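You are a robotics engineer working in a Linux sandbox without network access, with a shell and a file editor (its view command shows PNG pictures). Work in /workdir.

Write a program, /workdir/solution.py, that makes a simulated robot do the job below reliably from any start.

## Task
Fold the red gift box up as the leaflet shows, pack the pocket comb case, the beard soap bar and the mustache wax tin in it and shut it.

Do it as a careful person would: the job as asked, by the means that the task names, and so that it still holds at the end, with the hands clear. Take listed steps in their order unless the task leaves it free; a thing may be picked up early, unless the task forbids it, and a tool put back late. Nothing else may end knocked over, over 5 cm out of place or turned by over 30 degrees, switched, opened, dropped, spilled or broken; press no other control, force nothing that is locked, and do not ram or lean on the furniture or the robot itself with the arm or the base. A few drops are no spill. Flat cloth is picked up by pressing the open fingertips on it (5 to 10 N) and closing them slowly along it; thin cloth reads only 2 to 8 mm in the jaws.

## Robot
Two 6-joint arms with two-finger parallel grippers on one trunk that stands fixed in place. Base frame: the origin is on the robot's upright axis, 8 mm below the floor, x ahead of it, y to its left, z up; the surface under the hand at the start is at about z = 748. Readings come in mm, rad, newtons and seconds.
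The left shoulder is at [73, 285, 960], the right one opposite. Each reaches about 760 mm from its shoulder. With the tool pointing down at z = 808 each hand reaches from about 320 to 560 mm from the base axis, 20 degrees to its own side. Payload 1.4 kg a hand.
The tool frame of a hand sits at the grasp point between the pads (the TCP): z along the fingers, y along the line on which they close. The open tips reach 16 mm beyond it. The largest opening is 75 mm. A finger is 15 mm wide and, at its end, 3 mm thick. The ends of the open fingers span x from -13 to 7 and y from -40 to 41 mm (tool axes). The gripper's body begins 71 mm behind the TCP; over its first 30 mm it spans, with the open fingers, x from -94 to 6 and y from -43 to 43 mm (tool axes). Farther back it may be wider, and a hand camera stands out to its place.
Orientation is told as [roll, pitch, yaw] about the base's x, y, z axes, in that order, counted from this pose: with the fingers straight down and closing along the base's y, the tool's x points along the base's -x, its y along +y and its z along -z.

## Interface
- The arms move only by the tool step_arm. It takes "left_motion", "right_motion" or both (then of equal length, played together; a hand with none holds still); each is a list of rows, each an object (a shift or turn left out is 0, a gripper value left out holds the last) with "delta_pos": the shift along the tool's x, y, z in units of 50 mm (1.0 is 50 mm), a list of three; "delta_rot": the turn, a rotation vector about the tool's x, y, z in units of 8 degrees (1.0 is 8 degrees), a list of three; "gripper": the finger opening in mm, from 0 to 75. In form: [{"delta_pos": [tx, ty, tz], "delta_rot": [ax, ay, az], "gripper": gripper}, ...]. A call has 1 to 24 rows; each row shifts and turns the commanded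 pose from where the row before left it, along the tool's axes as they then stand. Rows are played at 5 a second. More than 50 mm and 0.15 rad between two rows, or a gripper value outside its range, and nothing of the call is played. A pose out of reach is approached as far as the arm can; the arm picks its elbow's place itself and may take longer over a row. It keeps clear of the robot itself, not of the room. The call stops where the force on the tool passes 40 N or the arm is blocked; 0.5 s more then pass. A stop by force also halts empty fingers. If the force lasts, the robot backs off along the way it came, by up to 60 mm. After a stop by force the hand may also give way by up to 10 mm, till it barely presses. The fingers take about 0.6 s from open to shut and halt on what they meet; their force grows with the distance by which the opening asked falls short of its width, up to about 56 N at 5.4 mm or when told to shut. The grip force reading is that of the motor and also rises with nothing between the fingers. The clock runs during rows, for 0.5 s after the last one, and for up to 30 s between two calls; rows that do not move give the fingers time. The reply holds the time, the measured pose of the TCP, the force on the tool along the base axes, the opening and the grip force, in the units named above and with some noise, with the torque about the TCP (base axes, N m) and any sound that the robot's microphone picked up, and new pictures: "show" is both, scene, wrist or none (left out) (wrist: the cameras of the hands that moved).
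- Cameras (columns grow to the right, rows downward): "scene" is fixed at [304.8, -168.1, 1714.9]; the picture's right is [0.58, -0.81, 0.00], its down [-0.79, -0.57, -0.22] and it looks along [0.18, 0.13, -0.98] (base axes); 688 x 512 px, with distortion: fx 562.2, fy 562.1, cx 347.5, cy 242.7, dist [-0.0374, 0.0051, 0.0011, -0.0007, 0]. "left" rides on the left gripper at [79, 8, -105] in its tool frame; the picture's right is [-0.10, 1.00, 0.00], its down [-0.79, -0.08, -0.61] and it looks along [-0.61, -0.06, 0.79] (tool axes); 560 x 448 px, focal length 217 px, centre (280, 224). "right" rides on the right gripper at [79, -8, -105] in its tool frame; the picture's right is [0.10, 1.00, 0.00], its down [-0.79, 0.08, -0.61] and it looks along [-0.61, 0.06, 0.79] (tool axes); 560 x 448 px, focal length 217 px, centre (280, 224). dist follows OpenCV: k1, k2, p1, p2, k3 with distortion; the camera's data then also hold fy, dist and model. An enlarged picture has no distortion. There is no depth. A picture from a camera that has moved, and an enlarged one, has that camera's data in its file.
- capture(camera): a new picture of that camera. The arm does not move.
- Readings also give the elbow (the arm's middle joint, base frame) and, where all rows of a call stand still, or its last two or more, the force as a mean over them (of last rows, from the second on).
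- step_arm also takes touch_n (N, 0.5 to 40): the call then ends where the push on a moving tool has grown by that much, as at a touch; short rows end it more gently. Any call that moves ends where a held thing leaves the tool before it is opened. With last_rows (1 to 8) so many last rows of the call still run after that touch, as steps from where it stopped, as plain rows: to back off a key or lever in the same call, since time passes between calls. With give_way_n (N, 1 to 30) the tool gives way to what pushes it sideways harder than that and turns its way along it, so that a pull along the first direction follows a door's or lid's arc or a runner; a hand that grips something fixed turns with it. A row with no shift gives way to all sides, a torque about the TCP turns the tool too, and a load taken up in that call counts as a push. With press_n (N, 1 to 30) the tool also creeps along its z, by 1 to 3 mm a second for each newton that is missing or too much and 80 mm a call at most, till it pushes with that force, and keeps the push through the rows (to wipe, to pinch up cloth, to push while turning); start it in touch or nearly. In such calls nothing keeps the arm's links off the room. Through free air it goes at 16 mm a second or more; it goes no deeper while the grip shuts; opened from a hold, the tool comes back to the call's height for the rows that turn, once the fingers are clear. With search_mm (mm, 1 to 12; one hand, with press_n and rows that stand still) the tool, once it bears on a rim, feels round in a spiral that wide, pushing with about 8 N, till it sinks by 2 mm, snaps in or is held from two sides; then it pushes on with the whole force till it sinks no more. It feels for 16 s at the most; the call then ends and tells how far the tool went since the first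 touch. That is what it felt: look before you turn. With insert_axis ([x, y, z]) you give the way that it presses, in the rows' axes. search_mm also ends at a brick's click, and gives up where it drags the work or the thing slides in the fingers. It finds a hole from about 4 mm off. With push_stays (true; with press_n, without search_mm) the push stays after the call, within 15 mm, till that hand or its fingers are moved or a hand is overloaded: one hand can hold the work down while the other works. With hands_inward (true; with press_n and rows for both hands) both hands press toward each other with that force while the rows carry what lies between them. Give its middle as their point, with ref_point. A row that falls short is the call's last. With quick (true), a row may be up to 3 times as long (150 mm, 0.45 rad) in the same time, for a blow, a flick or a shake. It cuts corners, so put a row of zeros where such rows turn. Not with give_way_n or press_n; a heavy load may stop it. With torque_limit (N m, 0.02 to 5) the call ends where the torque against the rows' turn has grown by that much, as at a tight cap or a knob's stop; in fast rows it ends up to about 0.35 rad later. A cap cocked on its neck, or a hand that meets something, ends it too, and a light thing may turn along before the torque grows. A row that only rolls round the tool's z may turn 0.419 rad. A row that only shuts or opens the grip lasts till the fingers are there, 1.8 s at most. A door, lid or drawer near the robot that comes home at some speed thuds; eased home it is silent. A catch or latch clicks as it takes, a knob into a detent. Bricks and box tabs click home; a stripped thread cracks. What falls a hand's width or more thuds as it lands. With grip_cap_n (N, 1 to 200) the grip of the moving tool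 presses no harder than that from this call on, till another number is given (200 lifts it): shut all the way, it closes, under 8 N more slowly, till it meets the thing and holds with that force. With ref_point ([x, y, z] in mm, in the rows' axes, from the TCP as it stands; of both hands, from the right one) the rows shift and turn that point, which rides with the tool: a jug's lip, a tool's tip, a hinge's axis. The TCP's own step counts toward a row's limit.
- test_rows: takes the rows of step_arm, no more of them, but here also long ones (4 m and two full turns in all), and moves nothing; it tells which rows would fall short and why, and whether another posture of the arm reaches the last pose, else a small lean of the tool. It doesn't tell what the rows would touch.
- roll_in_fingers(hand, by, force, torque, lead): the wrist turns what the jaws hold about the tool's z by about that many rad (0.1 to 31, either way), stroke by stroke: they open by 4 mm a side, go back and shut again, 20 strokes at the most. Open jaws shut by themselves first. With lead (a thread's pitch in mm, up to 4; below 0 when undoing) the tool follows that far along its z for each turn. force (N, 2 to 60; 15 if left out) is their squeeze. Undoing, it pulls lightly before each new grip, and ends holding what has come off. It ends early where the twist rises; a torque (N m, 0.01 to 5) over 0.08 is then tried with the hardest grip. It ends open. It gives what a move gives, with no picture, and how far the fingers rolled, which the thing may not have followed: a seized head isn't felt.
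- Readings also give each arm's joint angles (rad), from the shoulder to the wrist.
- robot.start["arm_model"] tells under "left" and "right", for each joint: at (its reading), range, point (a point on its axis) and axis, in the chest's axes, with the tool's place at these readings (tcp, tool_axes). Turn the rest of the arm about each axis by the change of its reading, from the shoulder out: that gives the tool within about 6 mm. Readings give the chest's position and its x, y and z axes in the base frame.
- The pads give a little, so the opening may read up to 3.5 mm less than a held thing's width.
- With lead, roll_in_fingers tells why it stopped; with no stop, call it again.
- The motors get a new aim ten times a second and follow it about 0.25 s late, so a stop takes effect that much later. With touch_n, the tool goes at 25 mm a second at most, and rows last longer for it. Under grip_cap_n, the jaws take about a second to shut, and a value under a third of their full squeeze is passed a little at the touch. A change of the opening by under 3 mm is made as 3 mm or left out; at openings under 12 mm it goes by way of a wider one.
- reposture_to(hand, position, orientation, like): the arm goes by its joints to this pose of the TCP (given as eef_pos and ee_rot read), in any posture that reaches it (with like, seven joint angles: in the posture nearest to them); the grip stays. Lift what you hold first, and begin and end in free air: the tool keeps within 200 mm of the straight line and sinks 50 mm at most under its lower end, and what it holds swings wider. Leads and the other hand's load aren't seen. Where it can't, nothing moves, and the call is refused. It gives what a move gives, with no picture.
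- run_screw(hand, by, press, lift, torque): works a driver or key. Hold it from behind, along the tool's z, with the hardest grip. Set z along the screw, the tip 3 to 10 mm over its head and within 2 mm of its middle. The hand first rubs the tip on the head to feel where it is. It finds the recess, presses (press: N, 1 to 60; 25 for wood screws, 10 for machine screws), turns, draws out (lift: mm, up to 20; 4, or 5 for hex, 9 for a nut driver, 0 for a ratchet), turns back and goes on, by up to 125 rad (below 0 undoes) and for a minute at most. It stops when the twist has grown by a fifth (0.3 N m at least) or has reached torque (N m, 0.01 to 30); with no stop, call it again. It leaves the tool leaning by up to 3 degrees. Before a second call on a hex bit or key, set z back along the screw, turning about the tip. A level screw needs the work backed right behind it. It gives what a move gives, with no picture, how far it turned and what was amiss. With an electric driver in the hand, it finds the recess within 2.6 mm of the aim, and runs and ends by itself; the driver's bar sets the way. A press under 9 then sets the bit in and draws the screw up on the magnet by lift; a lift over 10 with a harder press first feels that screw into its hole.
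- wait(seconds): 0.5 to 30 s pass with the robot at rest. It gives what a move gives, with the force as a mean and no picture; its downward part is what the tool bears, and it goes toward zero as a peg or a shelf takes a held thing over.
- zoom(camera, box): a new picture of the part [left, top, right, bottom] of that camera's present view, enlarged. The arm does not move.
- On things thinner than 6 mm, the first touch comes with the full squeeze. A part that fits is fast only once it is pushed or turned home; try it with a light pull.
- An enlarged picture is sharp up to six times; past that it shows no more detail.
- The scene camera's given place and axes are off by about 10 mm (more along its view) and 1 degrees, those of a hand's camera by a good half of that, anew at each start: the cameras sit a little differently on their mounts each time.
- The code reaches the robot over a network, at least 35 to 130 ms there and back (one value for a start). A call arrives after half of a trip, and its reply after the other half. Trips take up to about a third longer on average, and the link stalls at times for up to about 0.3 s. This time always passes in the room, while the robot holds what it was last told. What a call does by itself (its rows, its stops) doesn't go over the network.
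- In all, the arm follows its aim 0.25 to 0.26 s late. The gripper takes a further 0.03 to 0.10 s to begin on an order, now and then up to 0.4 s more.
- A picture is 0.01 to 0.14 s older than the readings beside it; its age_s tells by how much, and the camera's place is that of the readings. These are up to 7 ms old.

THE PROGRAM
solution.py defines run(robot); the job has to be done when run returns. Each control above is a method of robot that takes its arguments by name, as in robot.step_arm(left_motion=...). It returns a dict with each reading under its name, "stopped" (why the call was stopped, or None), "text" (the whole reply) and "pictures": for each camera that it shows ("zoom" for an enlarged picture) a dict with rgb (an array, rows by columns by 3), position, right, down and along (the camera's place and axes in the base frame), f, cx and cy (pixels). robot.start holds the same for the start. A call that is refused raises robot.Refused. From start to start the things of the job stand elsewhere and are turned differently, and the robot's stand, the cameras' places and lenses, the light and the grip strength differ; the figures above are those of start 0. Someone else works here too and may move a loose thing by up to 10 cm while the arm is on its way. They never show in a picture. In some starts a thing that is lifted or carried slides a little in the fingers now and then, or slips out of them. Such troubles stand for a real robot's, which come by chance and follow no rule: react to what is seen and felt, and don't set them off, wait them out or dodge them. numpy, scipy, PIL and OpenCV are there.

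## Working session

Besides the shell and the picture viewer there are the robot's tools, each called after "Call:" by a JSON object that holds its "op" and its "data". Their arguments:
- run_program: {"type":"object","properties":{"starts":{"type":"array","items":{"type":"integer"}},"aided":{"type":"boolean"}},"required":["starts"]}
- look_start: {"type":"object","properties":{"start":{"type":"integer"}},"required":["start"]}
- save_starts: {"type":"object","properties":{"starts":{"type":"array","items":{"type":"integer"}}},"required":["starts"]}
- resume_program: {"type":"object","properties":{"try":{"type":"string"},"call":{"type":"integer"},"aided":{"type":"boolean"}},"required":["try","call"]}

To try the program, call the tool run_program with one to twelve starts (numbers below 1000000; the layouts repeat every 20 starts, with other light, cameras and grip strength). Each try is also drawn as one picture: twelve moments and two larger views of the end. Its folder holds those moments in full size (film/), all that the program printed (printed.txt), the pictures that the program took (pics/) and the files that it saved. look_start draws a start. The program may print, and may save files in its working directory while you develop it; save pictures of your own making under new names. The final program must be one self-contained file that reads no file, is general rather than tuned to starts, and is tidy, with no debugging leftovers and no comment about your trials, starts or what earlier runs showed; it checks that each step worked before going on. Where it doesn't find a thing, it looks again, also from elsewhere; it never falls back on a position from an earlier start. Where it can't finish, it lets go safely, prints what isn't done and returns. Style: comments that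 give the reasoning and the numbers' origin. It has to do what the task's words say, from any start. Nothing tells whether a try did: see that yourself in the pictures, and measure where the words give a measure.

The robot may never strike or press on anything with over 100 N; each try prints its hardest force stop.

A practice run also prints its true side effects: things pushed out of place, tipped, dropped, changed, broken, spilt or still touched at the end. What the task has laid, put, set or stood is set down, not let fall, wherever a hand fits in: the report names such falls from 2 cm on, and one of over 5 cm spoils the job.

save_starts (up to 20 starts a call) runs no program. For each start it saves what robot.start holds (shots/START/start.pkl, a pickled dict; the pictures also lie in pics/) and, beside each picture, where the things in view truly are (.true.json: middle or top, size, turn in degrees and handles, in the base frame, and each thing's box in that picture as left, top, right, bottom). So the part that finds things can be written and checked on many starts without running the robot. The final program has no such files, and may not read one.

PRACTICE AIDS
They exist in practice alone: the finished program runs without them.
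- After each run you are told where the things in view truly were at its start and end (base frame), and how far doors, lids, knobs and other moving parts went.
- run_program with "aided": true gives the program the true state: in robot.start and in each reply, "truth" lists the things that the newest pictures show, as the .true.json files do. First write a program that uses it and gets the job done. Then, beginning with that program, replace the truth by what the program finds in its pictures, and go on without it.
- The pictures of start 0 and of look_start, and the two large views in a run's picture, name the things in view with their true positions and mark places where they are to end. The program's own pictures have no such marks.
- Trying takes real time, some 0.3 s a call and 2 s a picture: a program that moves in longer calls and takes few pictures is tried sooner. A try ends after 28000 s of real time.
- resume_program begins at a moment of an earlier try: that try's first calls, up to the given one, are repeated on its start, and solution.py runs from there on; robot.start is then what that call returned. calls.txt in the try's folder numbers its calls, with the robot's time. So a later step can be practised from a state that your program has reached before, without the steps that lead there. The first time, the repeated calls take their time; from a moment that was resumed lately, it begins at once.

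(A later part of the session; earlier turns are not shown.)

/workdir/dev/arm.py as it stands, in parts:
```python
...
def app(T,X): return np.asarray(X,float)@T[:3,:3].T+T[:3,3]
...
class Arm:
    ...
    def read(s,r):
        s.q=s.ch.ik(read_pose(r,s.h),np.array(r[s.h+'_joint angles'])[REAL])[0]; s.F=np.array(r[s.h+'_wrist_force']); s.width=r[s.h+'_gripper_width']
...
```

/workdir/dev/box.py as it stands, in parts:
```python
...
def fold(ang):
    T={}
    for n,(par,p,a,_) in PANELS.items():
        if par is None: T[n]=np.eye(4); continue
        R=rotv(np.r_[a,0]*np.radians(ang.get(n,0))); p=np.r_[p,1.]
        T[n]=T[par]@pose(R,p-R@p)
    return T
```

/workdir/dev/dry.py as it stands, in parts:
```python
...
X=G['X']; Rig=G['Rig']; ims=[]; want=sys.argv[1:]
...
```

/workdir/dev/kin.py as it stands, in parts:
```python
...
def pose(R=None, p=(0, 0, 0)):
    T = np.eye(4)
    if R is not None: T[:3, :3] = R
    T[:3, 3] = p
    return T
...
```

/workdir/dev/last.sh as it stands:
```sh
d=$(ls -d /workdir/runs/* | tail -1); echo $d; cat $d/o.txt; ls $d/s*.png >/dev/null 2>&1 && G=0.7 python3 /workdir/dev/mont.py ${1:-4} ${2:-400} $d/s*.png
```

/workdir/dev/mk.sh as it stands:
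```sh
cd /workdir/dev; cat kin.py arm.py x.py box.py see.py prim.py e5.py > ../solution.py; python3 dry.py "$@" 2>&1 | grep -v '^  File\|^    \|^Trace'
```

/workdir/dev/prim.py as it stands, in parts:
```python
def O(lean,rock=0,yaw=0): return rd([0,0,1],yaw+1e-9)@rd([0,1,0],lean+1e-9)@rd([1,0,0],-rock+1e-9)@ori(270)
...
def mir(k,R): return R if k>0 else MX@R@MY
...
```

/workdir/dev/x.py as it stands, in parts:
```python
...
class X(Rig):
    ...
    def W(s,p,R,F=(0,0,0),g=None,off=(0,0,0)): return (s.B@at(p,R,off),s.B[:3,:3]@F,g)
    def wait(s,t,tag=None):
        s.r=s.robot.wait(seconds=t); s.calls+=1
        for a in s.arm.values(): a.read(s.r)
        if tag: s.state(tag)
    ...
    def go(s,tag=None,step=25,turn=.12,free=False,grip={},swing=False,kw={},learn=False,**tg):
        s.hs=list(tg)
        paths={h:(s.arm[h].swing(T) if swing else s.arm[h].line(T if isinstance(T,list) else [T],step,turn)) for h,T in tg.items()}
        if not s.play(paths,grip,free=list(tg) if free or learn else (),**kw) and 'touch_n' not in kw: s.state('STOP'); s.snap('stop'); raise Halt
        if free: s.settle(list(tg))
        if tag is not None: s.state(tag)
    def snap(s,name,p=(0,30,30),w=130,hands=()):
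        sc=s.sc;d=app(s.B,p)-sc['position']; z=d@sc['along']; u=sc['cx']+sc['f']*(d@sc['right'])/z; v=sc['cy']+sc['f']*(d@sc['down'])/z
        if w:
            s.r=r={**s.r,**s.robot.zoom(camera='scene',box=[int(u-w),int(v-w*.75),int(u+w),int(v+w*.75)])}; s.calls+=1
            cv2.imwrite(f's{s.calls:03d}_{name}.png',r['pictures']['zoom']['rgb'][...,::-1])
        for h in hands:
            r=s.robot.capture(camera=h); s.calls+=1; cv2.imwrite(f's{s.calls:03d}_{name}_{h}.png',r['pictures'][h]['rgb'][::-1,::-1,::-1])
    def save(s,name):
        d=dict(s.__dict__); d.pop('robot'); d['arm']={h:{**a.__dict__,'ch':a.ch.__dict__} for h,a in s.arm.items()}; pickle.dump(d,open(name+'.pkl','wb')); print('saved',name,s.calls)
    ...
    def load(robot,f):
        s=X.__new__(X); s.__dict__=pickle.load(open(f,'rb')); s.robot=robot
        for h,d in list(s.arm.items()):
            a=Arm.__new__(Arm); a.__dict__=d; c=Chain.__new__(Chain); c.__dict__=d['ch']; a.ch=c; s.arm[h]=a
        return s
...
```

```bash
cd /workdir; cat dev/see.py; cat dev/dry.py dev/viz.py dev/mont.py; sh dev/last.sh 3 560; ls runs/054_start2
```

```text
from scipy.optimize import least_squares
inv=np.linalg.inv
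HALF=[(10.8,-113.4),(86,-113.4),(86,-112),(112.4,-110.2),(137.4,-96.2),(137.4,-62),(133.5,-58),(133.5,-56.7),(146.4,-56.7),(146.4,-53.7),(206.8,-50.7),(206.8,-40),(208,-39),(208,-20),(206.8,-19),(206.8,19),(208,20),(208,39),(206.8,40),(206.8,50.7),(146.4,53.7),(146.4,56.7),(133.5,56.7),(133.5,58),(137.4,62),(137.4,96.3),(112.5,110.3),(86,112.1),(86.6,116.8),(95.9,120.9),(104.2,127.1),(113,136.6),(121.5,148.5),(129.5,162.1),(129.5,201),(80,218.6),(80,223.7),(75.7,223.7),(75.8,253.5),(74.1,261.9),(69.2,269.2),(62.2,273.9),(53.8,275.6)]
OUTLINE=np.array(both(HALF))
def edge_points(poly,step=4):
    P=[];N=[]
    for a,b in zip(poly[:-1],poly[1:]):
        L=np.linalg.norm(b-a)
        if L<8 or abs(a[0])==208: continue
        d=(b-a)/L
        for t in np.linspace(2,L-2,max(2,int(L/step))): P.append(np.r_[a+d*t,0]);N.append([d[1],-d[0],0])
    return np.array(P),np.array(N)
EDGE,NORMAL=edge_points(OUTLINE)
def given(pic):
    u,_,vt=np.linalg.svd(np.c_[pic['right'],pic['down'],pic['along']]); return pose(u@vt,pic['position'])
def flat(x,y,z,yaw): return pose(rd([0,0,1],yaw),(x,y,z))
class View:
    def __init__(s,pic,T):
        s.T=T; s.f=pic['f']; s.c=np.array([pic['cx'],pic['cy']])-.5; s.rgb=cv2.GaussianBlur(pic['rgb'].astype('f'),(0,0),.7)
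    def project(s,X,T=None):
        T=s.T if T is None else T; d=(X-T[:3,3])@T[:3,:3]
        return s.c+s.f*d[...,:2]/np.maximum(d[...,2:],1)
    def colour(s,uv):
        uv=np.clip(uv,-9,9999).astype('f'); return cv2.remap(s.rgb,uv[...,0],uv[...,1],cv2.INTER_LINEAR)
    def plan(s,xs,ys,z):
        return s.colour(s.project(np.stack(np.meshgrid(xs,ys,[z]),-1)[:,:,0]))
def is_red(c): return (c[...,0]>1.7*c[...,1])&(c[...,0]>35)
def spot_blank(view,zs,yaws,near,reach):
    xs,ys=[c+np.arange(-reach-300,reach+301,5.) for c in near[:2]]; best=(-1e9,None)
    for z in zs:
        c=view.plan(xs,ys,z); red=is_red(c)
        if not red.any(): continue
        vote=red-1.*(~red&(c[...,1]>.8*np.median(c[red,0])))
        for yaw in yaws:
            m=np.zeros((121,121),'f'); cv2.fillPoly(m,[np.int32(np.round(OUTLINE@rd([0,0,1],yaw)[:2,:2].T/5+60))],1)
            _,sc,_,(i,j)=cv2.minMaxLoc(cv2.matchTemplate(vote.astype('f'),2*m-cv2.dilate(m,np.ones((7,7))),cv2.TM_CCORR))
            if sc>best[0]: best=(sc,flat(xs[i+60],ys[j+60],z,yaw))
    return best
def find_edges(view,uv,n,reach):
    s=np.arange(-reach-3,reach+3.01,.5); V=view.colour(uv[:,None]+n[:,None]*s[None,:,None]); a=V[:,:-10];b=V[:,10:]; G=V[...,1]
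    ok=is_red(a)&(b[...,0]<1.45*b[...,1])&(b[...,1]>.7*a[...,0])
    sc=(G[:,6:-4]-G[:,4:-6])*ok/(1+(s[5:-5]/reach)**2); k=sc.argmax(1)
    d=np.maximum(np.diff(G[np.arange(len(k))[:,None],k[:,None]+np.arange(11)],axis=1),0)**2
    return uv+n*(s[k]+.38+(d*(np.arange(10)*.5+.25)).sum(1)/(d.sum(1)+1e-6))[:,None],sc.max(1)>4
def image_normals(view,X,out,along):
    uv=view.project(X); n=view.project(X+out)-uv; t=view.project(X+along)-uv
    t/=np.linalg.norm(t,axis=1)[:,None]+1e-9; n-=t*(n*t).sum(1)[:,None]
    return uv,n/(np.linalg.norm(n,axis=1)[:,None]+1e-9)
def nudge(T,x): return T@pose(rotv(np.radians(x[3:])),x[:3])
def locate_camera(view,B,reaches=(25,20,14,8,4,3)):
    for reach in reaches:
        S=EDGE.copy(); S[:,2]=np.where(((app(inv(B),view.T[:3,3])-EDGE)*NORMAL).sum(1)>0,0,1.6); X=app(B,S)
        uv,n=image_normals(view,X,NORMAL@B[:3,:3].T,np.cross([0,0,1],NORMAL)@B[:3,:3].T)
        m,g=find_edges(view,uv,n,reach)
        if g.sum()<50: return None
        r=least_squares(lambda x:np.r_[((view.project(X[g],nudge(view.T,x))-m[g])*n[g]).sum(1),x*.01*reach],np.zeros(6),loss='cauchy',f_scale=reach/6); view.T=nudge(view.T,r.x)
    e=np.abs(r.fun[:-6]); view.q=(int(g.sum()),round(np.median(e),2),round((e<.7).mean(),2))
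    return inv(r.jac.T@r.jac)*.5**2 if (e<.7).mean()>.8 else None
def scene_view(x,c=None,r=None):
    sc=x.sc; H,W=sc['rgb'].shape[:2]; box=[0,0,W,H]
    if c is not None:
        d=app(inv(x.fix@given(sc)),c); u,v=sc['f']*d[:2]/d[2]+[sc['cx'],sc['cy']]; h=min(H/2,sc['f']*r/d[2]); w=h*W/H
        u=np.clip(u,w,W-w); v=np.clip(v,h,H-h); box=[int(u-w),int(v-h),int(u+w),int(v+h)]
    r=x.robot.zoom(camera='scene',box=box); x.r={**x.r,**r}; x.calls+=1; pic=r['pictures']['zoom']; x.log('scene',pic)
    return View(pic,x.fix@given(pic))
def park(x,hands=HANDS,at=(250,450)):
    x.go(swing=True,**{h:pose(DOWN,(at[0],at[1]*(1 if h=='left' else -1),965)) for h in hands})
def survey(x):
    v=scene_view(x); sc,B=spot_blank(v,[740],range(-180,180,5),(380,-40),200)
    v=scene_view(x,app(B,(0,60,0)),265); T0=v.T; ok=locate_camera(v,B) is not None
    A=T0@inv(v.T)@B; x.B=flat(*A[:3,3],np.degrees(np.arctan2(A[1,0],A[0,0]))); x.fix=x.B@inv(A)@x.fix
    print('survey',sc,v.q,x.B[:3,3],np.degrees(logr(x.fix[:3,:3]))); return ok
POSES=[((150,0,150),(270,8,0)),((140,20,140),(330,15,330)),((150,-30,140),(225,15,320)),((140,30,130),(20,20,0)),
 ((150,80,75),(270,22,290)),((110,60,75),(270,60,352)),((120,30,70),(245,60,335)),((90,20,65),(300,45,330)),((90,-60,60),(360,25,350)),((90,30,60),(360,45,330)),((170,0,60),(360,42,360)),((120,30,60),(360,32,300)),((120,20,60),(270,36,290)),((190,10,60),(270,8,320))]
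from scipy.spatial import cKDTree
def red_rim(view,n=260):
    """points where the largest red patch meets the table, with their outward normals (pixels)"""
    red=cv2.morphologyEx(is_red(view.rgb).astype('u1'),cv2.MORPH_CLOSE,np.ones((3,3)))
    cs=cv2.findContours(red,cv2.RETR_EXTERNAL,cv2.CHAIN_APPROX_NONE)[0]
    if not cs: return np.zeros((0,2)),np.zeros((0,2))
    c=max(cs,key=cv2.contourArea)[:,0].astype(float); t=np.roll(c,-4,0)-np.roll(c,4,0); k=slice(0,None,max(3,len(c)//n))
    nr=(t[:,::-1]*[-1,1]/(np.linalg.norm(t,axis=1)[:,None]+1e-9))[k]; m,g=find_edges(view,c[k],nr,2)
    return m[g],nr[g]
def on_plane(view,uv,T,z=0):
    d=np.c_[(uv-view.c)/view.f,np.ones(len(uv))]@T[:3,:3].T
    return T[:3,3]+d*((z-T[2,3])/np.minimum(d[:,2],-.02))[:,None]
PRIOR=np.array([1,1,1,4,4,4,6,6,6,1,1,1,25,25,15,1.5,1.5])
class Calibration:
    def __init__(s,arm,B,M): s.arm=arm; s.B=B; s.M=M; s.p=np.zeros(17); s.shots=[]
    def unpack(s,p):
        p0=s.arm.ch.pt[0]
        return np.radians(p[:6]),pose(rotv(np.radians(np.r_[p[15:17],0])),p[12:15]+p0)@pose(None,-p0),nudge(s.M,p[6:12])
    def cameras(s,p):
        o,b,m=s.unpack(p); return [b@s.arm.ch.fk(q+o)@TIP@m for q,*_ in s.shots]
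    def add(s,q,pic):
        v=View(pic,None); s.shots.append((q,v,*red_rim(v)))
    def rough(s,scales):
        for sc in scales:
            tree=cKDTree(np.c_[EDGE,NORMAL*(10+2*sc)]); pairs=[]
            for T,(q,v,uv,n) in zip(s.cameras(s.p),s.shots):
                T=inv(s.B)@T; X=on_plane(v,uv,T,1); t=on_plane(v,uv+n[:,::-1]*[1,-1],T,1)-X; N=np.cross(t,[0,0,1]); N/=np.linalg.norm(N,axis=1)[:,None]+1e-9
                d,j=tree.query(np.c_[X,N*(10+2*sc)]); g=d<10+4*sc; px=np.abs(((on_plane(v,uv+n,T,1)-X)*N).sum(1))
                pairs.append((v,uv[g],EDGE[j[g]],NORMAL[j[g]],sc*(.5+.5*px[g])))
            def res(p): return np.concatenate([((on_plane(v,uv,inv(s.B)@T,1)-E)*N).sum(1)/w for T,(v,uv,E,N,w) in zip(s.cameras(p),pairs)])
            r=res(s.p); J=np.array([(res(s.p+e*1e-3)-r)/1e-3 for e in np.eye(17)]).T; w=.3/(1+r**2)
            s.p=s.p-np.linalg.solve(J.T*w@J+np.diag(PRIOR**-2.),J.T@(w*r)+s.p/PRIOR**2)
        s.arm.off,s.arm.base,s.arm.mount=s.unpack(s.p)
        return (np.abs(r)<1).sum()/sum(len(t[2]) for t in s.shots)
    def fine(s):
        W=[]
        for T,(q,v,*_) in zip(s.cameras(s.p),s.shots):
            v.T=T; cov=locate_camera(v,s.B,(6,4,3)); W.append(np.zeros((6,6)) if cov is None else inv(np.linalg.cholesky(cov+np.diag([.4,.4,.4,.1,.1,.1])**2)))
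        def res(p):
            D=[inv(t[1].T)@T for T,t in zip(s.cameras(p),s.shots)]
            return np.r_[np.ravel([w@np.r_[d[:3,3],np.degrees(logr(d[:3,:3]))] for w,d in zip(W,D)]),p/PRIOR]
        r=least_squares(res,s.p,loss='soft_l1',f_scale=2); s.p=r.x; s.arm.off,s.arm.base,s.arm.mount=s.unpack(s.p); s.cov=inv(r.jac.T@r.jac)
        return sum(w.any() for w in W),np.sqrt(np.mean(r.fun[:-17]**2))
def calibrate(x):
    c=app(x.B,(0,50,0)); F=flat(360,.6*c[1],c[2],-90); C={}
    for i,(p,o) in enumerate(POSES):
        x.go(swing=True,**{h:F@pose(mir(k,ori(*o)),np.multiply(p,(k,1,1))) for h,k in zip(HANDS,(-1,1))},learn=True)
        x.play({h:[] for h in HANDS},show='wrist')
        for h,a in x.arm.items():
            pic=x.r['pictures'][h]; x.log(h,pic)
            if i==0: C[h]=Calibration(a,x.B,inv(read_pose(x.r,h)@TIP)@given(pic))
            C[h].add(a.q+a.dq(a.q,a.way)-a.off,pic)
            if i==3: print(h,C[h].rough([40,40,30,30,20,20,14,10,7,5,3,2,2]))
    for h in HANDS: print(h,C[h].rough([10,7,5,3,2,2]),C[h].fine(),C[h].p)
    S=pose(None,np.mean([a.ch.pt[0]-app(a.base,a.ch.pt[0]) for a in x.arm.values()],0))
    x.B=S@x.B; x.fix=S@x.fix
    for a in x.arm.values(): a.base=S@a.base
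# dry run of ../solution.py (experiments): checks reach, body and arm gaps, renders tagged steps
import sys,os,viz
from kin import *
os.makedirs('/tmp/dry',exist_ok=True); os.chdir('/tmp/dry')
G={'__name__':'sol'}; exec(open('/workdir/solution.py').read(),G)
G['print']=lambda *a:None
X=G['X']; Rig=G['Rig']; ims=[]; want=sys.argv[1:]
def parts(s,h,q,g):
    a=s.arm[h]; T=a.tip(q); qt=q+a.dq(q,a.way)
    return viz.hand(T,g,h)+[viz.app(a.base,P) for P in viz.links(h,qt)]
def bodygap(ps):
    P=np.vstack(ps[:-2]); return np.hypot(np.maximum(P[:,0]-130,0),np.maximum(P[:,2]-830,0)).min()-42
def play(s,paths,grip={},free=(),**kw):
    n=max([len(p) for p in paths.values()]+[1]); gap=(999,);body=999;low=999;flo=999;mg=(999,)
    for k in range(n):
        for h,p in paths.items():
            a=s.arm[h]
            if p: a.goal,a.force,a.g=p[min(k,len(p)-1)]; a.q=a.goal
            m=np.degrees(np.minimum(a.q-a.ch.lim[:,0],a.ch.lim[:,1]-a.q)); mg=min(mg,(round(m.min()),h[0]+str(m.argmin()+1)))
        for h in grip: s.arm[h].g=grip[h]
        if k%3==2 or k==n-1:
            pp={h:parts(s,h,a.q,a.g) for h,a in s.arm.items()}
            gap=min(gap,viz.mind(pp['left'],pp['right'])); body=min(body,*[bodygap(p) for p in pp.values()])
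            fl=min(min(P[:,2].min() for P in p)-s.B[2,3] for h,p in pp.items() if h in paths and s.arm[h].force[2]>-1) if any(s.arm[h].force[2]>-1 for h in paths) else 99; flo=min(flo,fl)
            low=min(low,*[min(P[:,2].min() for P in p[6:])-s.B[2,3] for p in pp.values()])
    s.info=f'rows {n} joint {mg} gap {gap} body {body:.0f} low {low:.0f} tip {flo:.0f}'; s.pp=pp
    if gap[0]<15 or body<10 or low<10 or mg[0]<4 or flo<4: print('   WARN',s.info)
    return True
def state(s,tag=''):
    ang=getattr(s,'ang',{}); pn=viz.panels(s.B,ang); hit=[]
    for h in s.pp:
        for n,P in pn.items():
            d=viz.mind(s.pp[h],[P])
            if d[0]<9 and n!='base': hit.append(f'{h[0]}{d[1]}:{n}={d[0]:.0f}')
    print(tag,s.info,*hit)
    if tag.strip() in want:
        objs=[(P,(60,60,230) if 'ear' not in n and 'wing' not in n else (60,150,250)) for n,P in pn.items()]+[(P,(200,130,90) if h=='left' else (110,190,110)) for h in s.pp for P in s.pp[h]]
        im=np.hstack([viz.render(objs,viz.app(s.B,[0,20,70]),*v,sc=1.1,W=420,H=330) for v in eval(os.environ.get('V','((200,25),(180,89))'))]); viz.cv2.putText(im,tag,(5,15),0,.5,(0,0,0)); ims.append(im)
Rig.play=play; Rig.settle=lambda *a,**k:None; X.state=state; X.snap=X.save=lambda *a,**k:None
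X.wait=lambda s,t,tag=None:None
G['hz']=G['look']=lambda *a,**k:None
G['angs']=lambda x:{}
def drag(x,goal,*a,**k):
    d0(x,goal,*a,**k,n=1); x.B=pose(rotv([0,0,np.radians(goal[2])]),[goal[0],goal[1],x.B[2,3]])
d0=G.get('drag'); G['drag']=drag
class R: start=viz.ST
try: G['run'](R)
finally:
    if ims: viz.show(ims)
import sys,pickle,cv2
sys.path.insert(0,'/workdir/dev')
from kin import *
from scipy.spatial import ConvexHull
for f in ('arm','x','box'): exec(open(f'/workdir/dev/{f}.py').read())
del print
ST=pickle.load(open('/workdir/shots/2/start.pkl','rb'))
ARM={h:Arm(h,ST) for h in HANDS}
SEC=[(0,-7,7,0,3),(30,-33,7,1.2,10),(57,-57,7,2.5,21),(73,-90,7,3,29),(87,-93,7,3,29)]
def cyl(a,b,r):
    d=unit(b-a);e=unit(np.cross(d,[.3,.5,.81]));f=np.cross(d,e)
    return np.array([p+r*(e*np.cos(t)+f*np.sin(t)) for p in (a,b) for t in np.arange(10)*np.pi/5])
def bx(lo,hi): return np.array([[x,y,z] for x in (lo[0],hi[0]) for y in (lo[1],hi[1]) for z in (lo[2],hi[2])],float)
def hand(T,g,h):
    H=[]
    for s in (1,-1):
        for A in zip(SEC,SEC[1:]): H.append(np.array([[x,s*(g/2+y),-d] for d,x0,x1,y0,y1 in A for x in (x0,x1) for y in (y0,y1)],float))
    s=1 if h=='left' else -1
    H+=[bx((-93,-43,-108),(7,43,-87)),cyl(np.array([-43,0,-102.]),np.array([-43,0,-160.]),29),bx((-20,s*8-5,-132),(80,s*8+5,-122)),bx((75,s*9-12,-143),(102,s*9+12,-115))]
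    return [app(T,p) for p in H]
def links(h,q):
    T,J,P=ARM[h].ch.fk(q,True);A=J[3:].T; w=app(T,[-44,0,-167.]); d=unit(P[4]-w)
    return [cyl(w-d*32,w+d*85,31),cyl(P[3]-A[3]*38,P[3]+A[3]*38,33),cyl(P[3],w+d*45,28),cyl(P[2],P[3],30),cyl(P[1],P[2],35)]
def panels(B,ang):
    F=fold(ang); return {n:app(B@F[n],[(u,v,z) for u,v in PANELS[n][3] for z in (0,2)]) for n in PANELS}
def dist(A,Bp):
    x=A[0]-Bp[0]
    for _ in range(60):
        s=A[np.argmin(A@x)]-Bp[np.argmax(Bp@x)]; d=x-s; gap=x@d
        if gap<1e-2*np.linalg.norm(x)*10 or x@x<.25: break
        x=x-min(1,gap/(d@d))*d
    return np.linalg.norm(x)
def mind(As,Bs):
    c=lambda P:(P.mean(0),np.linalg.norm(P-P.mean(0),axis=1).max())
    ca=[c(a) for a in As];cb=[c(b) for b in Bs];best=(1e9,)
    for l,i,j in sorted((np.linalg.norm(a[0]-b[0])-a[1]-b[1],i,j) for i,a in enumerate(ca) for j,b in enumerate(cb)):
        if l>best[0]: break
        best=min(best,(round(float(dist(As[i],Bs[j])),1),i,j))
    return best
def render(objs,c,az,el,sc=1.3,W=520,H=420):
    az,el=np.radians([az,el]); e=np.array([np.cos(az)*np.cos(el),np.sin(az)*np.cos(el),np.sin(el)]); r=np.array([-np.sin(az),np.cos(az),0]); u=np.cross(e,r)
    im=np.full((H,W,3),225,np.uint8);Z=np.full((H,W),-1e9); yy,xx=np.mgrid[:H,:W]
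    for P,col in objs:
        Q=np.c_[W/2+sc*(P-c)@r,H/2-sc*(P-c)@u,sc*(P-c)@e]; hl=ConvexHull(Q,qhull_options='QJ')
        for t,n in zip(hl.simplices,hl.equations):
            if n[2]<.02: continue
            x0,y0=np.clip(Q[t,:2].min(0).astype(int),0,[W,H]);x1,y1=np.clip(Q[t,:2].max(0).astype(int)+2,0,[W,H])
            if x1<=x0 or y1<=y0: continue
            m=np.zeros((y1-y0,x1-x0),np.uint8);cv2.fillConvexPoly(m,np.round(Q[t,:2]-[x0,y0]).astype(np.int32),1); sl=np.s_[y0:y1,x0:x1]
            z=np.clip(-(n[0]*xx[sl]+n[1]*yy[sl]+n[3])/n[2],Q[t,2].min(),Q[t,2].max());m=(m>0)&(z>Z[sl]);Z[sl][m]=z[m]
            im[sl][m]=np.array(col)*(.6+.4*(n[:3]@unit([.4,-.6,.7])))
    return im
def scene(B,ang,name='',views=((200,25),(180,89)),**hs):
    objs=[(P,(60,60,230) if 'ear' not in n and 'wing' not in n else (60,150,250)) for n,P in panels(B,ang).items()];parts={};txt=name
    for h,(T,g) in hs.items():
        a=ARM[h]; T=B@T; q,e=a.ch.ik(T@np.linalg.inv(TIP),a.ch.q0*[1,1,1,1,1,0]); parts[h]=hand(T,g,h)+links(h,q)
        objs+=[(P,(200,130,90) if h=='left' else (110,190,110)) for P in parts[h]]
        mg=np.minimum(q-a.ch.lim[:,0],a.ch.lim[:,1]-q)
        txt+=f' | {h[0]} ik{e:.0f} j{mg.argmin()+1}:{np.degrees(mg.min()):.0f} low{min(P[:,2].min() for P in parts[h][1:4]+parts[h][5:])-B[2,3]:.0f} body{mind(parts[h][:-2],[bx((-150,-450,600),(130,450,830))])[0]-42:.0f}'
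    if len(parts)==2: txt+=f' gap{mind(parts["left"],parts["right"])}'
    print(txt)
    im=np.hstack([render(objs,app(B,[0,20,70]),*v) for v in views]) if views else None
    if views: cv2.putText(im,name,(5,15),0,.5,(0,0,0))
    return im
def show(ims,c=2):
    while len(ims)%c: ims.append(ims[0]*0)
    cv2.imwrite('/workdir/v/a.png',np.vstack([np.hstack(ims[i:i+c]) for i in range(0,len(ims),c)]))
def BB(x,y,yaw=-90): return pose(rotv([0,0,np.radians(yaw)]),[x,y,740])
import sys
from PIL import Image, ImageDraw
import os
# usage: mont.py cols width files...
c=int(sys.argv[1]); w=int(sys.argv[2]); fs=sys.argv[3:]
h=int(w*0.78)
M=Image.new('RGB',(c*w,h*((len(fs)+c-1)//c)))
for i,f in enumerate(fs):
    im=Image.open(f).convert('RGB'); s=min(w/im.width,h/im.height); im=im.resize((int(im.width*s),int(im.height*s)),Image.LANCZOS)
    g=float(os.environ.get('G',1))
    if g!=1: im=im.point(lambda v:int(255*(v/255)**g))
    ImageDraw.Draw(im).text((3,3),os.path.basename(f)[:-4],fill=(255,255,0))
    M.paste(im,((i%c)*w,(i//c)*h))
M.save('/workdir/v/a.png')
/workdir/runs/054_start2
201  L[-33.8 -10.3   2.2] F[-2 -2 16] box[0 0 1] y-89 t0 Lbe=-25 Lfe=-15 Rbe=95 Rfe=93 bw=87 fw=88
207 held R[173.  -12.9  39.7] F[ 5 -1  0] box[0 0 1] y-89 t0 Lbe=-25 Lfe=-15 Rbe=95 Rfe=93 Riw=18 Rwt=15 bw=87 fw=88
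right inner wall 6 | [2.1 0.9] 0 [-9.5 34.6] 18 [ 7.8 25.6] 7
216 held R[143.  -16.3  55.4] F[ 2 -1  1] box[0 0 1] y-89 t0 Lbe=-25 Lfe=-15 Rbe=95 Rfe=93 Riw=53 Rlg=-2 Rwt=20 bw=87 fw=88
right inner wall 4 | [3.7 1. ] 6 [-39.1  51.1] 52 [ 7.9 24.6] 29
saved b 217
218 near R[248.9   2.2  15.3] F[0 1 1] box[0 0 1] y-89 t0 Lbe=-25 Lfe=-15 Rbe=95 Rfe=93 Riw=28 Rwt=8 bw=87 fw=88
219 p50 R[137.7  -2.4  75.1] F[ 1  2 -1] box[0 0 1] y-89 t0 Lbe=-25 Lfe=-15 Rbe=95 Rfe=93 Riw=53 Rlg=-2 Row=52 Rwt=18 bw=87 fw=88
220 p87 R[81.2 -4.  64.6] F[ 2 -1  1] box[0 0 1] y-89 t0 Lbe=-25 Lfe=-15 Rbe=95 Rfe=93 Riw=52 Rlg=-2 Row=90 Rwt=17 bw=87 fw=88
221 p88 R[73.1 -6.  35.4] F[1 1 2] box[0 0 1] y-89 t0 Lbe=-25 Lfe=-15 Rbe=95 Rfe=93 Riw=84 Rlg=-2 Row=90 Rwt=22 bw=87 fw=88
223 q130 R[70.9 -3.7 28. ] F[2 0 0] box[0 0 1] y-89 t0 Lbe=-25 Lfe=-15 Rbe=95 Rfe=93 Riw=111 Rlg=-2 Row=90 Rwt=20 bw=87 fw=88
224 q160 R[77.6 -3.4 20.6] F[ 2 -1  1] box[0 0 1] y-89 t0 Lbe=-25 Lfe=-15 Rbe=90 Rfe=90 Riw=138 Row=90 Rwt=19 bw=87 fw=88
225 q180 R[83.8 -3.5 18.8] F[0 1 0] box[0 0 1] y-89 t0 Lbe=-25 Lfe=-15 Rbe=90 Rfe=90 Riw=128 Row=90 Rwt=47 bw=87 fw=88
226 sq R[85.1 -3.5 18.7] F[1 0 0] box[0 0 1] y-89 t0 Lbe=-25 Lfe=-15 Rbe=90 Rfe=90 Riw=126 Row=90 Rwt=53 bw=87 fw=88
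228 press R[85.3 -3.  17. ] F[ 4 -7 16] box[0 0 1] y-89 t0 Lbe=-25 Lfe=-15 Rbe=90 Rfe=90 Riw=125 Row=90 Rwt=54 bw=87 fw=88
229 press2 R[85.1 -1.5 15.2] F[  7 -12  30] box[0 1 1] y-89 t0 Lbe=-25 Lfe=-15 Rbe=90 Rfe=90 Riw=125 Row=90 Rwt=55 bw=87 fw=88
232 open R[83.6 -5.9 87.1] F[-1  0 -1] box[0 1 1] y-88 t0 Lbe=-25 Lfe=-15 Rbe=89 Rfe=89 Riw=73 Rlg=-2 Row=52 Rwt=30 bw=87 fw=88
saved c 235
b.pkl
c.pkl
calls.txt
film
film.png
jl.pkl
o.txt
pics
printed.txt
s222_up.png
s227_z.png
s230_z.png
s233_end.png
s234_end_left.png
s235_end_right.png
solution.py
```

View /workdir/v/a.png

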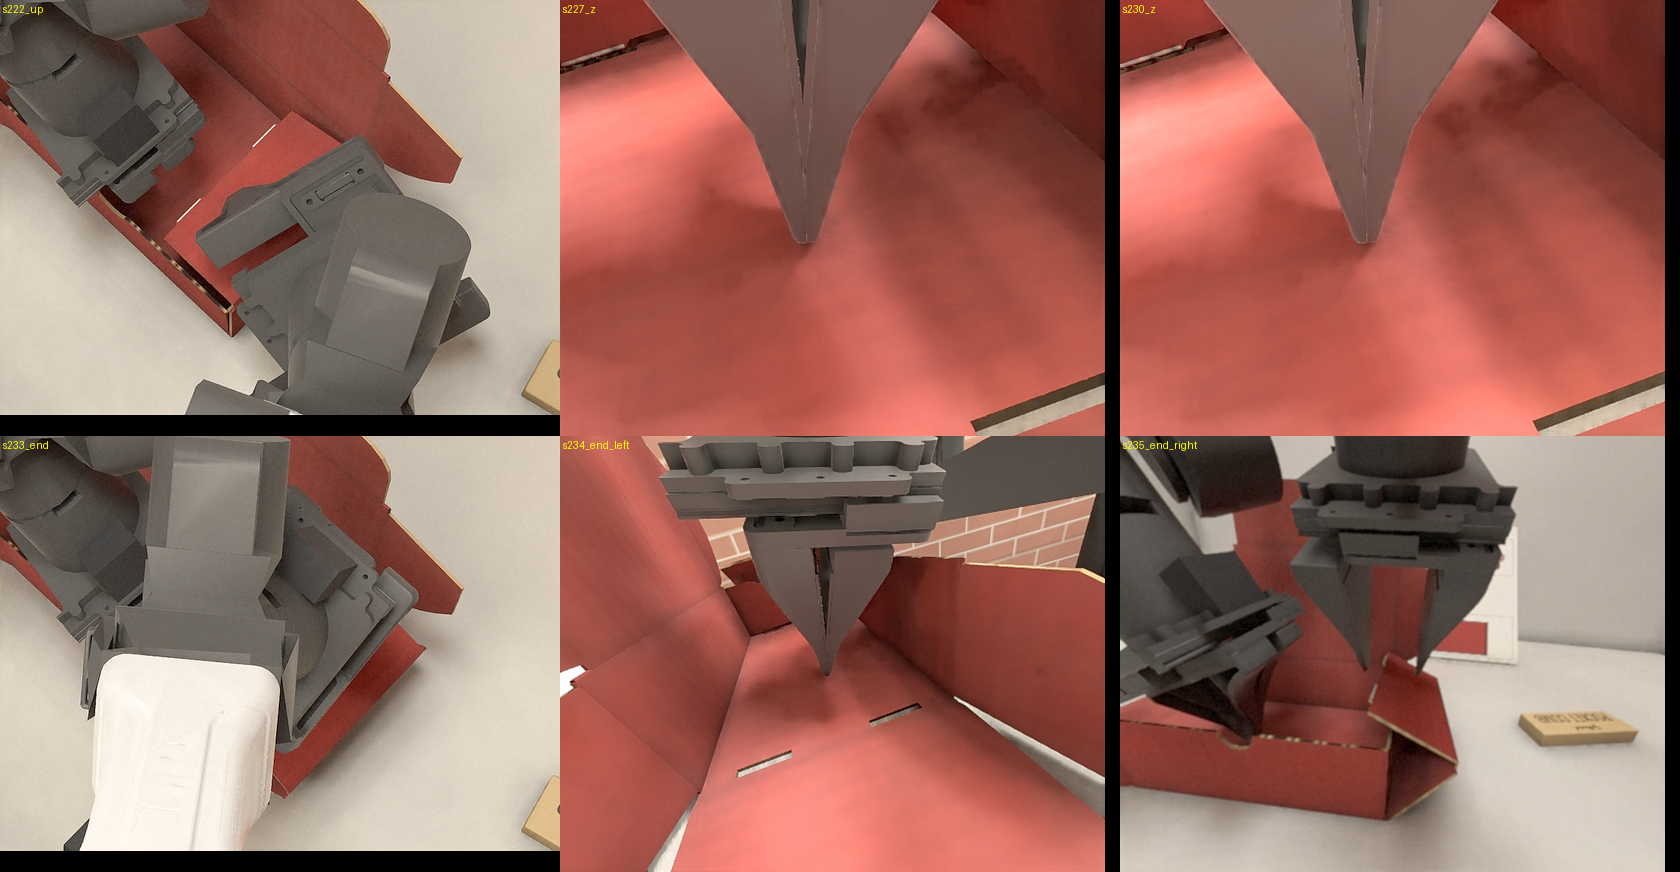

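```bash
cd /workdir/dev; cat >> prim.py <<'E'
def side2(x,h,rock=-33,v0=-5,d0=11):
    k=1 if h=='right' else -1; S=dict(show='both')
    def panel(o,t,i):
        x.ang.update({h+' outer':o,h+' top':t,h+' inner':i}); return fold(x.ang)[h+' inner']
    def push(o,t,i,d,g,f=1.,back=0):
        I=panel(o,t,i); R=mir(k,O(np.interp(o+t+i,[32,100],[8,25]),rock))
        if d>40 and o+t+i<80: p=app(I,[k*206.8,v0,0]); off=(0,g/2+5,-(56-d))
        else: p=app(I,[k*(151+d),v0,-2]); off=(0,g/2+1.5,-1)
        return x.W(p+[k*back,0,0],R,I[:3,2]*f*(back==0),g,np.array(off)*[1,k,1])
    def die(u,z,lam,g,F=(0,0)): return x.W([k*u,v0,z],mir(k,O(lam,rock)),(k*F[0],0,F[1]),g,(0,k*g/2,0))
    x.go('near',free=True,grip={h:70},**{h:[pose(None,(0,0,25))@push(0,8,24,44,70,back=20)[0],push(0,8,24,44,70,back=10)]})
    x.go('up',step=8,kw=S,**{h:[push(*a,44,70,1.5) for a in [(0,8,24),(0,12,33),(0,15,45),(8,18,52),(20,18,52),(35,18,52),(50,18,52),(65,18,52),(78,18,52),(87,18,52)]]})
    x.wait(5)
    x.go('rel',step=10,kw=S,**{h:[push(75,14,42,44,70,0),push(60,10,32,44,70,0),push(50,8,28,44,70,back=8),push(50,8,28,d0,20,back=10)]},free=True)
    x.go('up2',step=6,kw=S,**{h:[push(o,*[np.interp(o,[50,90],c) for c in ((8,11),(28,33))],d0,20) for o in (50,60,70,80,90)]})
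    for a in [(75,62,22,19,(-1,-3)),(75,54,17,18,(-1,-4)),(75,44,10,17,(0,-4)),(76,30,4,15,(0,-3)),(77,17,0,14,(0,-2))]:
        x.go('w%d'%a[1],step=4,turn=.05,kw=S,**{h:[die(*a)]})
    x.go('sq',kw={**S,'grip_cap_n':15},**{h:[die(86,17,0,0)]*6})
    x.go('open',kw=S,**{h:[die(74,17,0,24)]*4+[die(74,85,0,24)]}); x.snap('end',(86*k,0,30),80,hands=[h])
E
cat > e5.py <<'E'
def run(robot):
    x=X.load(robot,'/workdir/runs/054_start2/b.pkl')
    side2(x,'right'); x.save('a')
E
sh mk.sh
```

```text
near rows 5 joint (26, 'r3') gap (176.1, 2, 2) body 58 low 46 tip 6 l7:front=6 l12:tuck=9
up rows 26 joint (25, 'r3') gap (34.5, 2, 0) body 53 low 46 tip 9 l7:front=6 l12:tuck=9 r0:right inner=2
rel rows 15 joint (27, 'r3') gap (57.1, 2, 0) body 53 low 46 tip 47 l7:front=6 l12:tuck=9 r1:right inner=7
up2 rows 14 joint (28, 'r3') gap (66.3, 2, 1) body 53 low 46 tip 49 l7:front=6 l12:tuck=9 r0:right top=9 r0:right inner=2
w62 rows 4 joint (32, 'r3') gap (56.6, 2, 1) body 52 low 46 tip 99 l7:front=6 l12:tuck=9 r4:right front ear=8 r4:right outer=3 r4:right top=5 r0:right inner=0
w54 rows 2 joint (35, 'r3') gap (51.3, 6, 2) body 51 low 46 tip 99 l7:front=6 l12:tuck=9 r4:right front ear=6 r4:right outer=3 r4:right top=6 r0:right inner=0
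w44 rows 3 joint (37, 'r3') gap (42.2, 6, 2) body 50 low 46 tip 99 l7:front=6 l12:tuck=9 r4:right front ear=6 r4:right outer=3 r4:right top=6 r1:right inner=0
w30 rows 4 joint (41, 'r3') gap (29.2, 12, 12) body 49 low 46 tip 99 l7:front=6 l12:tuck=9 r4:right front ear=6 r0:right back ear=7 r4:right outer=4 r4:right top=5 r3:right inner=0
w17 rows 4 joint (44, 'r3') gap (17.9, 12, 12) body 49 low 46 tip 99 l7:front=6 l12:tuck=9 r4:right front ear=6 r4:right back ear=7 r4:right outer=2 r5:right top=4 r2:right inner=0
sq rows 6 joint (45, 'r3') gap (19.5, 12, 12) body 49 low 46 tip 13 l7:front=6 l12:tuck=9 r0:right front ear=0 r0:right back ear=1 r5:right outer=1 r6:right top=1 r2:right inner=0
open rows 7 joint (45, 'r3') gap (19.5, 12, 12) body 49 low 46 tip 13 l7:front=6 l12:tuck=9 r0:right inner=3
```

Call:
{"op": "resume_program", "data": {"try": "054_start2", "call": 217, "aided": true}}

```text
start 2: the program ran to its end; ended at 421 s after 16 calls; force stops 0; side effects: gift box is still touched; picture: runs/055_start2/film.png
truly, at the start (base frame, mm): red gift box middle [294.0, -11.0, 740.0], turned -96.0 degrees; pocket comb case middle [451.0, -274.0, 747.0], turned 103.0 degrees; red gift box inside top [298.0, -12.0, 741.0], turned -96.0 degrees; beard soap bar middle [376.0, -442.0, 749.0], turned -41.0 degrees; mustache wax tin middle [416.0, 338.0, 748.0], turned 178.0 degrees; red gift box front wall middle [210.0, -2.0, 740.0], turned to 0.0 degrees (shut 90.0, open 0.0); red gift box left outer wall middle [306.0, 106.0, 740.0], turned to -0.0 degrees (shut 90.0, open 0.0); red gift box left front ear middle [223.0, 107.0, 740.0], turned to -0.0 degrees (shut 90.0, open 0.0); red gift box left wall top middle [310.0, 137.0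, 740.0], turned to 0.0 degrees (shut 90.0, open 0.0); red gift box right wall top middle [279.0, -159.0, 740.0], turned to 0.0 degrees (shut 90.0, open 0.0); red gift box right inner wall middle [276.0, -190.0, 740.0], turned to 0.0 degrees (shut 90.0, open 0.0); red gift box back wall middle [379.0, -20.0, 740.0], turned to -0.0 degrees (shut 90.0, open 0.0); red gift box right outer wall middle [282.0, -128.0, 740.0], turned to -0.0 degrees (shut 90.0, open 0.0); red gift box left back ear middle [389.0, 90.0, 740.0], turned to 0.0 degrees (shut 90.0, open 0.0); red gift box left inner wall middle [313.0, 167.0, 740.0], turned to 0.0 degrees (shut 90.0, open 0.0); red gift box right back ear middle [366.0, -130.0, 740.0], turned to 0.0 degrees (shut 90.0, open 0.0)
truly, at the end (base frame, mm): red gift box middle [388.0, -2.0, 740.0], turned -89.0 degrees; pocket comb case middle [451.0, -274.0, 747.0], turned 103.0 degrees; red gift box inside top [392.0, -2.0, 741.0], turned -89.0 degrees; beard soap bar middle [376.0, -442.0, 749.0], turned -41.0 degrees; mustache wax tin middle [416.0, 338.0, 748.0], turned 178.0 degrees; red gift box right inner wall middle [390.0, -103.0, 805.0], turned to 67.1 degrees (shut 90.0, open 0.0); red gift box front wall middle [331.0, -3.0, 769.0], turned to 87.6 degrees (shut 90.0, open 0.0); red gift box right wall top middle [391.0, -127.0, 788.0], turned to 31.4 degrees (shut 90.0, open 0.0); red gift box right front ear middle [357.0, -89.0, 769.0], turned to 89.2 degrees (shut 90.0, open 0.0); red gift box right outer wall middle [390.0, -109.0, 763.0], turned to 51.1 degrees (shut 90.0, open 0.0); red gift box right lid wing middle [452.0, -103.0, 855.0], turned to -2.3 degrees (shut 90.0, open 0.0); red gift box back wall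 middle [446.0, -1.0, 769.0], turned to 86.9 degrees (shut 90.0, open 0.0); red gift box left outer wall middle [386.0, 115.0, 740.0], turned to 0.0 degrees (shut 90.0, open 0.0); red gift box right back ear middle [423.0, -88.0, 769.0], turned to 89.1 degrees (shut 90.0, open 0.0); red gift box left front ear middle [323.0, 106.0, 768.0], turned to -14.8 degrees (shut 90.0, open 0.0); red gift box left back ear middle [454.0, 107.0, 767.0], turned to -24.6 degrees (shut 90.0, open 0.0)
truly, parts that move: red gift box front wall turns from 90 (shut) to 0 (open) degrees: 0 at the start, 0 to 87.8 on the way, 87.6 at the end; red gift box left outer wall turns from 90 (shut) to 0 (open) degrees: -0 at the start, -0 to -0 on the way, 0 at the end; red gift box left front ear turns from 90 (shut) to 0 (open) degrees: -0 at the start, -14.8 to -0 on the way, -14.8 at the end; red gift box left wall top turns from 90 (shut) to 0 (open) degrees: 0 at the start, -0.2 to 0 on the way, -0.2 at the end; red gift box right wall top turns from 90 (shut) to 0 (open) degrees: 0 at the start, 0 to 60 on the way, 31.4 at the end; red gift box right inner wall turns from 90 (shut) to 0 (open) degrees: 0 at the start, 0 to 120.1 on the way, 67.1 at the end; red gift box back wall turns from 90 (shut) to 0 (open) degrees: -0 at the start, -0 to 86.9 on the way, 86.9 at the end; red gift box right outer wall turns from 90 (shut) to 0 (open) degrees: -0 at the start, -0 to 90.5 on the way, 51.1 at the end
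```

```bash
cd /workdir; sh dev/last.sh 2 560
```

```text
/workdir/runs/055_start2
218 near R[248.7   2.4  14.7] F[1 0 1] box[0 0 1] y-89 t0 Lbe=-25 Lfe=-15 Rbe=95 Rfe=93 Riw=28 Rwt=7 bw=87 fw=88
220 up R[82.7 -5.3 66.8] F[ 1 -2  1] box[0 0 1] y-89 t0 Lbe=-25 Lfe=-15 Rbe=95 Rfe=93 Riw=56 Rlg=-2 Row=88 Rwt=18 bw=87 fw=88
223 rel R[152.3  -3.5  54.5] F[-1  1  0] box[0 0 1] y-89 t0 Lbe=-25 Lfe=-15 Rbe=95 Rfe=93 Riw=31 Rlg=-2 Row=48 Rwt=8 bw=87 fw=88
224 up2 R[93.8 -5.1 67.4] F[ 1 -1  1] box[0 0 1] y-89 t0 Lbe=-25 Lfe=-15 Rbe=95 Rfe=93 Riw=41 Rlg=-2 Row=90 Rwt=14 bw=87 fw=88
225 w62 R[84.5 -6.6 57. ] F[ 1 -2  2] box[0 0 1] y-89 t0 Lbe=-25 Lfe=-15 Rbe=95 Rfe=94 Riw=74 Rlg=-2 Row=88 Rwt=47 bw=87 fw=88
226 w54 R[85.1 -8.  49.4] F[ 0 -2  3] box[0 0 1] y-89 t0 Lbe=-25 Lfe=-15 Rbe=89 Rfe=89 Riw=93 Rlg=-2 Row=88 Rwt=59 bw=87 fw=88
227 w44 R[ 84.1 -12.5  36.4] F[1 0 1] box[0 0 1] y-89 t0 Lbe=-25 Lfe=-15 Rbe=89 Rfe=89 Riw=102 Rlg=-2 Row=89 Rwt=59 bw=87 fw=88
228 w30 R[ 83.9 -13.1  23.6] F[0 0 0] box[0 0 1] y-89 t0 Lbe=-25 Lfe=-15 Rbe=90 Rfe=90 Riw=110 Row=90 Rwt=60 bw=87 fw=88
229 w17 R[ 84.  -11.6  12.7] F[1 0 1] box[0 0 1] y-89 t0 Lbe=-25 Lfe=-15 Rbe=90 Rfe=90 Riw=114 Row=90 Rwt=58 bw=87 fw=88
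230 sq R[ 85.9 -10.3  13.8] F[-1  0  0] box[0 0 1] y-89 t0 Lbe=-25 Lfe=-15 Rbe=90 Rfe=90 Riw=120 Row=90 Rwt=60 bw=87 fw=88
231 open R[85.  -5.2 85.7] F[-1  0 -1] box[0 0 1] y-89 t0 Lbe=-25 Lfe=-15 Rbe=89 Rfe=89 Riw=67 Rlg=-2 Row=51 Rwt=31 bw=87 fw=88
saved a 233
```

```bash
cd /workdir/dev; python3 - <<'E'
s=open('prim.py').read()
s=s.replace("def side2(x,h,rock=-33,v0=-5,d0=11)","def side2(x,h,rock=-33,v0=-5,d0=6,G=11)")
s=s.replace("push(50,8,28,d0,20,back=10)]},free=True)","push(48,8,31,d0,G,back=6)]},free=True); x.save('b')")
s=s.replace("np.interp(o,[50,90],c) for c in ((8,11),(28,33))],d0,20) for o in (50,60,70,80,90)","np.interp(o,[48,90],c) for c in ((8,12),(31,36))],d0,G) for o in (48,60,70,80,90)")
s=s.replace("[(75,62,22,19,(-1,-3)),(75,54,17,18,(-1,-4)),(75,44,10,17,(0,-4)),(76,30,4,15,(0,-3)),(77,17,0,14,(0,-2))]","[(81,66,18,G,(-1,-1)),(80,63,12,G,(-1,-2)),(79,60,8,G,(-1,-3)),(79,56,5,G,(-1,-3)),(79,50,2,G,(0,-2)),(79,35,0,G,(0,-1)),(79,17,0,G,(0,-.5))]")
open('prim.py','w').write(s)
E
sh mk.sh | grep WARN
```

```text
(no output)
```

Call:
{"op": "resume_program", "data": {"try": "054_start2", "call": 217, "aided": true}}

```text
start 2: the program crashed; ended at 420 s after 18 calls; force stops 1, the hardest at 40 N; side effects: gift box is still touched; gift box right inner is still touched; picture: runs/056_start2/film.png
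truly, at the start (base frame, mm): red gift box middle [294.0, -11.0, 740.0], turned -96.0 degrees; pocket comb case middle [451.0, -274.0, 747.0], turned 103.0 degrees; red gift box inside top [298.0, -12.0, 741.0], turned -96.0 degrees; beard soap bar middle [376.0, -442.0, 749.0], turned -41.0 degrees; mustache wax tin middle [416.0, 338.0, 748.0], turned 178.0 degrees; red gift box front wall middle [210.0, -2.0, 740.0], turned to 0.0 degrees (shut 90.0, open 0.0); red gift box left outer wall middle [306.0, 106.0, 740.0], turned to -0.0 degrees (shut 90.0, open 0.0); red gift box left front ear middle [223.0, 107.0, 740.0], turned to -0.0 degrees (shut 90.0, open 0.0); red gift box left wall top middle [310.0, 137.0, 740.0], turned to 0.0 degrees (shut 90.0, open 0.0); red gift box right wall top middle [279.0, -159.0, 740.0], turned to 0.0 degrees (shut 90.0, open 0.0); red gift box right inner wall middle [276.0, -190.0, 740.0], turned to 0.0 degrees (shut 90.0, open 0.0); red gift box back wall middle [379.0, -20.0, 740.0], turned to -0.0 degrees (shut 90.0, open 0.0); red gift box right outer wall middle [282.0, -128.0, 740.0], turned to -0.0 degrees (shut 90.0, open 0.0); red gift box left back ear middle [389.0, 90.0, 740.0], turned to 0.0 degrees (shut 90.0, open 0.0); red gift box left inner wall middle [313.0, 167.0, 740.0], turned to 0.0 degrees (shut 90.0, open 0.0); red gift box right back ear middle [366.0, -130.0, 740.0], turned to 0.0 degrees (shut 90.0, open 0.0)
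truly, at the end (base frame, mm): red gift box middle [394.0, -1.0, 740.0], turned -87.0 degrees; pocket comb case middle [451.0, -274.0, 747.0], turned 103.0 degrees; red gift box inside top [398.0, -1.0, 741.0], turned -87.0 degrees; beard soap bar middle [376.0, -442.0, 749.0], turned -41.0 degrees; mustache wax tin middle [416.0, 338.0, 748.0], turned 178.0 degrees; red gift box right wall top middle [399.0, -86.0, 798.0], turned to 89.8 degrees (shut 90.0, open 0.0); red gift box right inner wall middle [397.0, -55.0, 793.0], turned to 10.7 degrees (shut 90.0, open 0.0); red gift box right outer wall middle [399.0, -89.0, 770.0], turned to 90.8 degrees (shut 90.0, open 0.0); red gift box right front ear middle [365.0, -84.0, 769.0], turned to 99.5 degrees (shut 90.0, open 0.0); red gift box front wall middle [337.0, -4.0, 769.0], turned to 87.1 degrees (shut 90.0, open 0.0); red gift box right back ear middle [432.0, -78.0, 769.0], turned to 105.7 degrees (shut 90.0, open 0.0); red gift box back wall middle [451.0, 2.0, 769.0], turned to 86.8 degrees (shut 90.0, open 0.0); red gift box left outer wall middle [387.0, 116.0, 740.0], turned to 0.0 degrees (shut 90.0, open 0.0); red gift box right lid wing middle [462.0, -99.0, 855.0], turned to -2.3 degrees (shut 90.0, open 0.0); red gift box left front ear middle [324.0, 105.0, 767.0], turned to -14.8 degrees (shut 90.0, open 0.0); red gift box left back ear middle [455.0, 111.0, 767.0], turned to -24.6 degrees (shut 90.0, open 0.0)
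truly, parts that move: red gift box front wall turns from 90 (shut) to 0 (open) degrees: 0 at the start, 0 to 87.8 on the way, 87.1 at the end; red gift box left outer wall turns from 90 (shut) to 0 (open) degrees: -0 at the start, -0 to -0 on the way, 0 at the end; red gift box left front ear turns from 90 (shut) to 0 (open) degrees: -0 at the start, -14.8 to -0 on the way, -14.8 at the end; red gift box left wall top turns from 90 (shut) to 0 (open) degrees: 0 at the start, 0 to 0 on the way, 0 at the end; red gift box right wall top turns from 90 (shut) to 0 (open) degrees: 0 at the start, 0 to 91.3 on the way, 89.8 at the end; red gift box right inner wall turns from 90 (shut) to 0 (open) degrees: 0 at the start, 0 to 54.8 on the way, 10.7 at the end; red gift box back wall turns from 90 (shut) to 0 (open) degrees: -0 at the start, -0 to 86.9 on the way, 86.8 at the end; red gift box right outer wall turns from 90 (shut) to 0 (open) degrees: -0 at the start, -0 to 91.2 on the way, 90.8 at the end
Traceback (most recent call last):
  File "solution.py", line 568, in run
    side2(x,'right'); x.save('a')
    ~~~~~^^^^^^^^^^^
  File "solution.py", line 563, in side2
    x.go('w%d'%a[1],step=4,turn=.05,kw=S,**{h:[die(*a)]})
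    ~~~~^^^^^^^^^^^^^^^^^^^^^^^^^^^^^^^^^^^^^^^^^^^^^^^^^
  File "solution.py", line 189, in go
    if not s.play(paths,grip,free=list(tg) if free or learn else (),**kw) and 'touch_n' not in kw: s.state('STOP'); s.snap('stop'); raise Halt
                                                                                                                                    ^^^^^^^^^^
<run_path>.Halt
```

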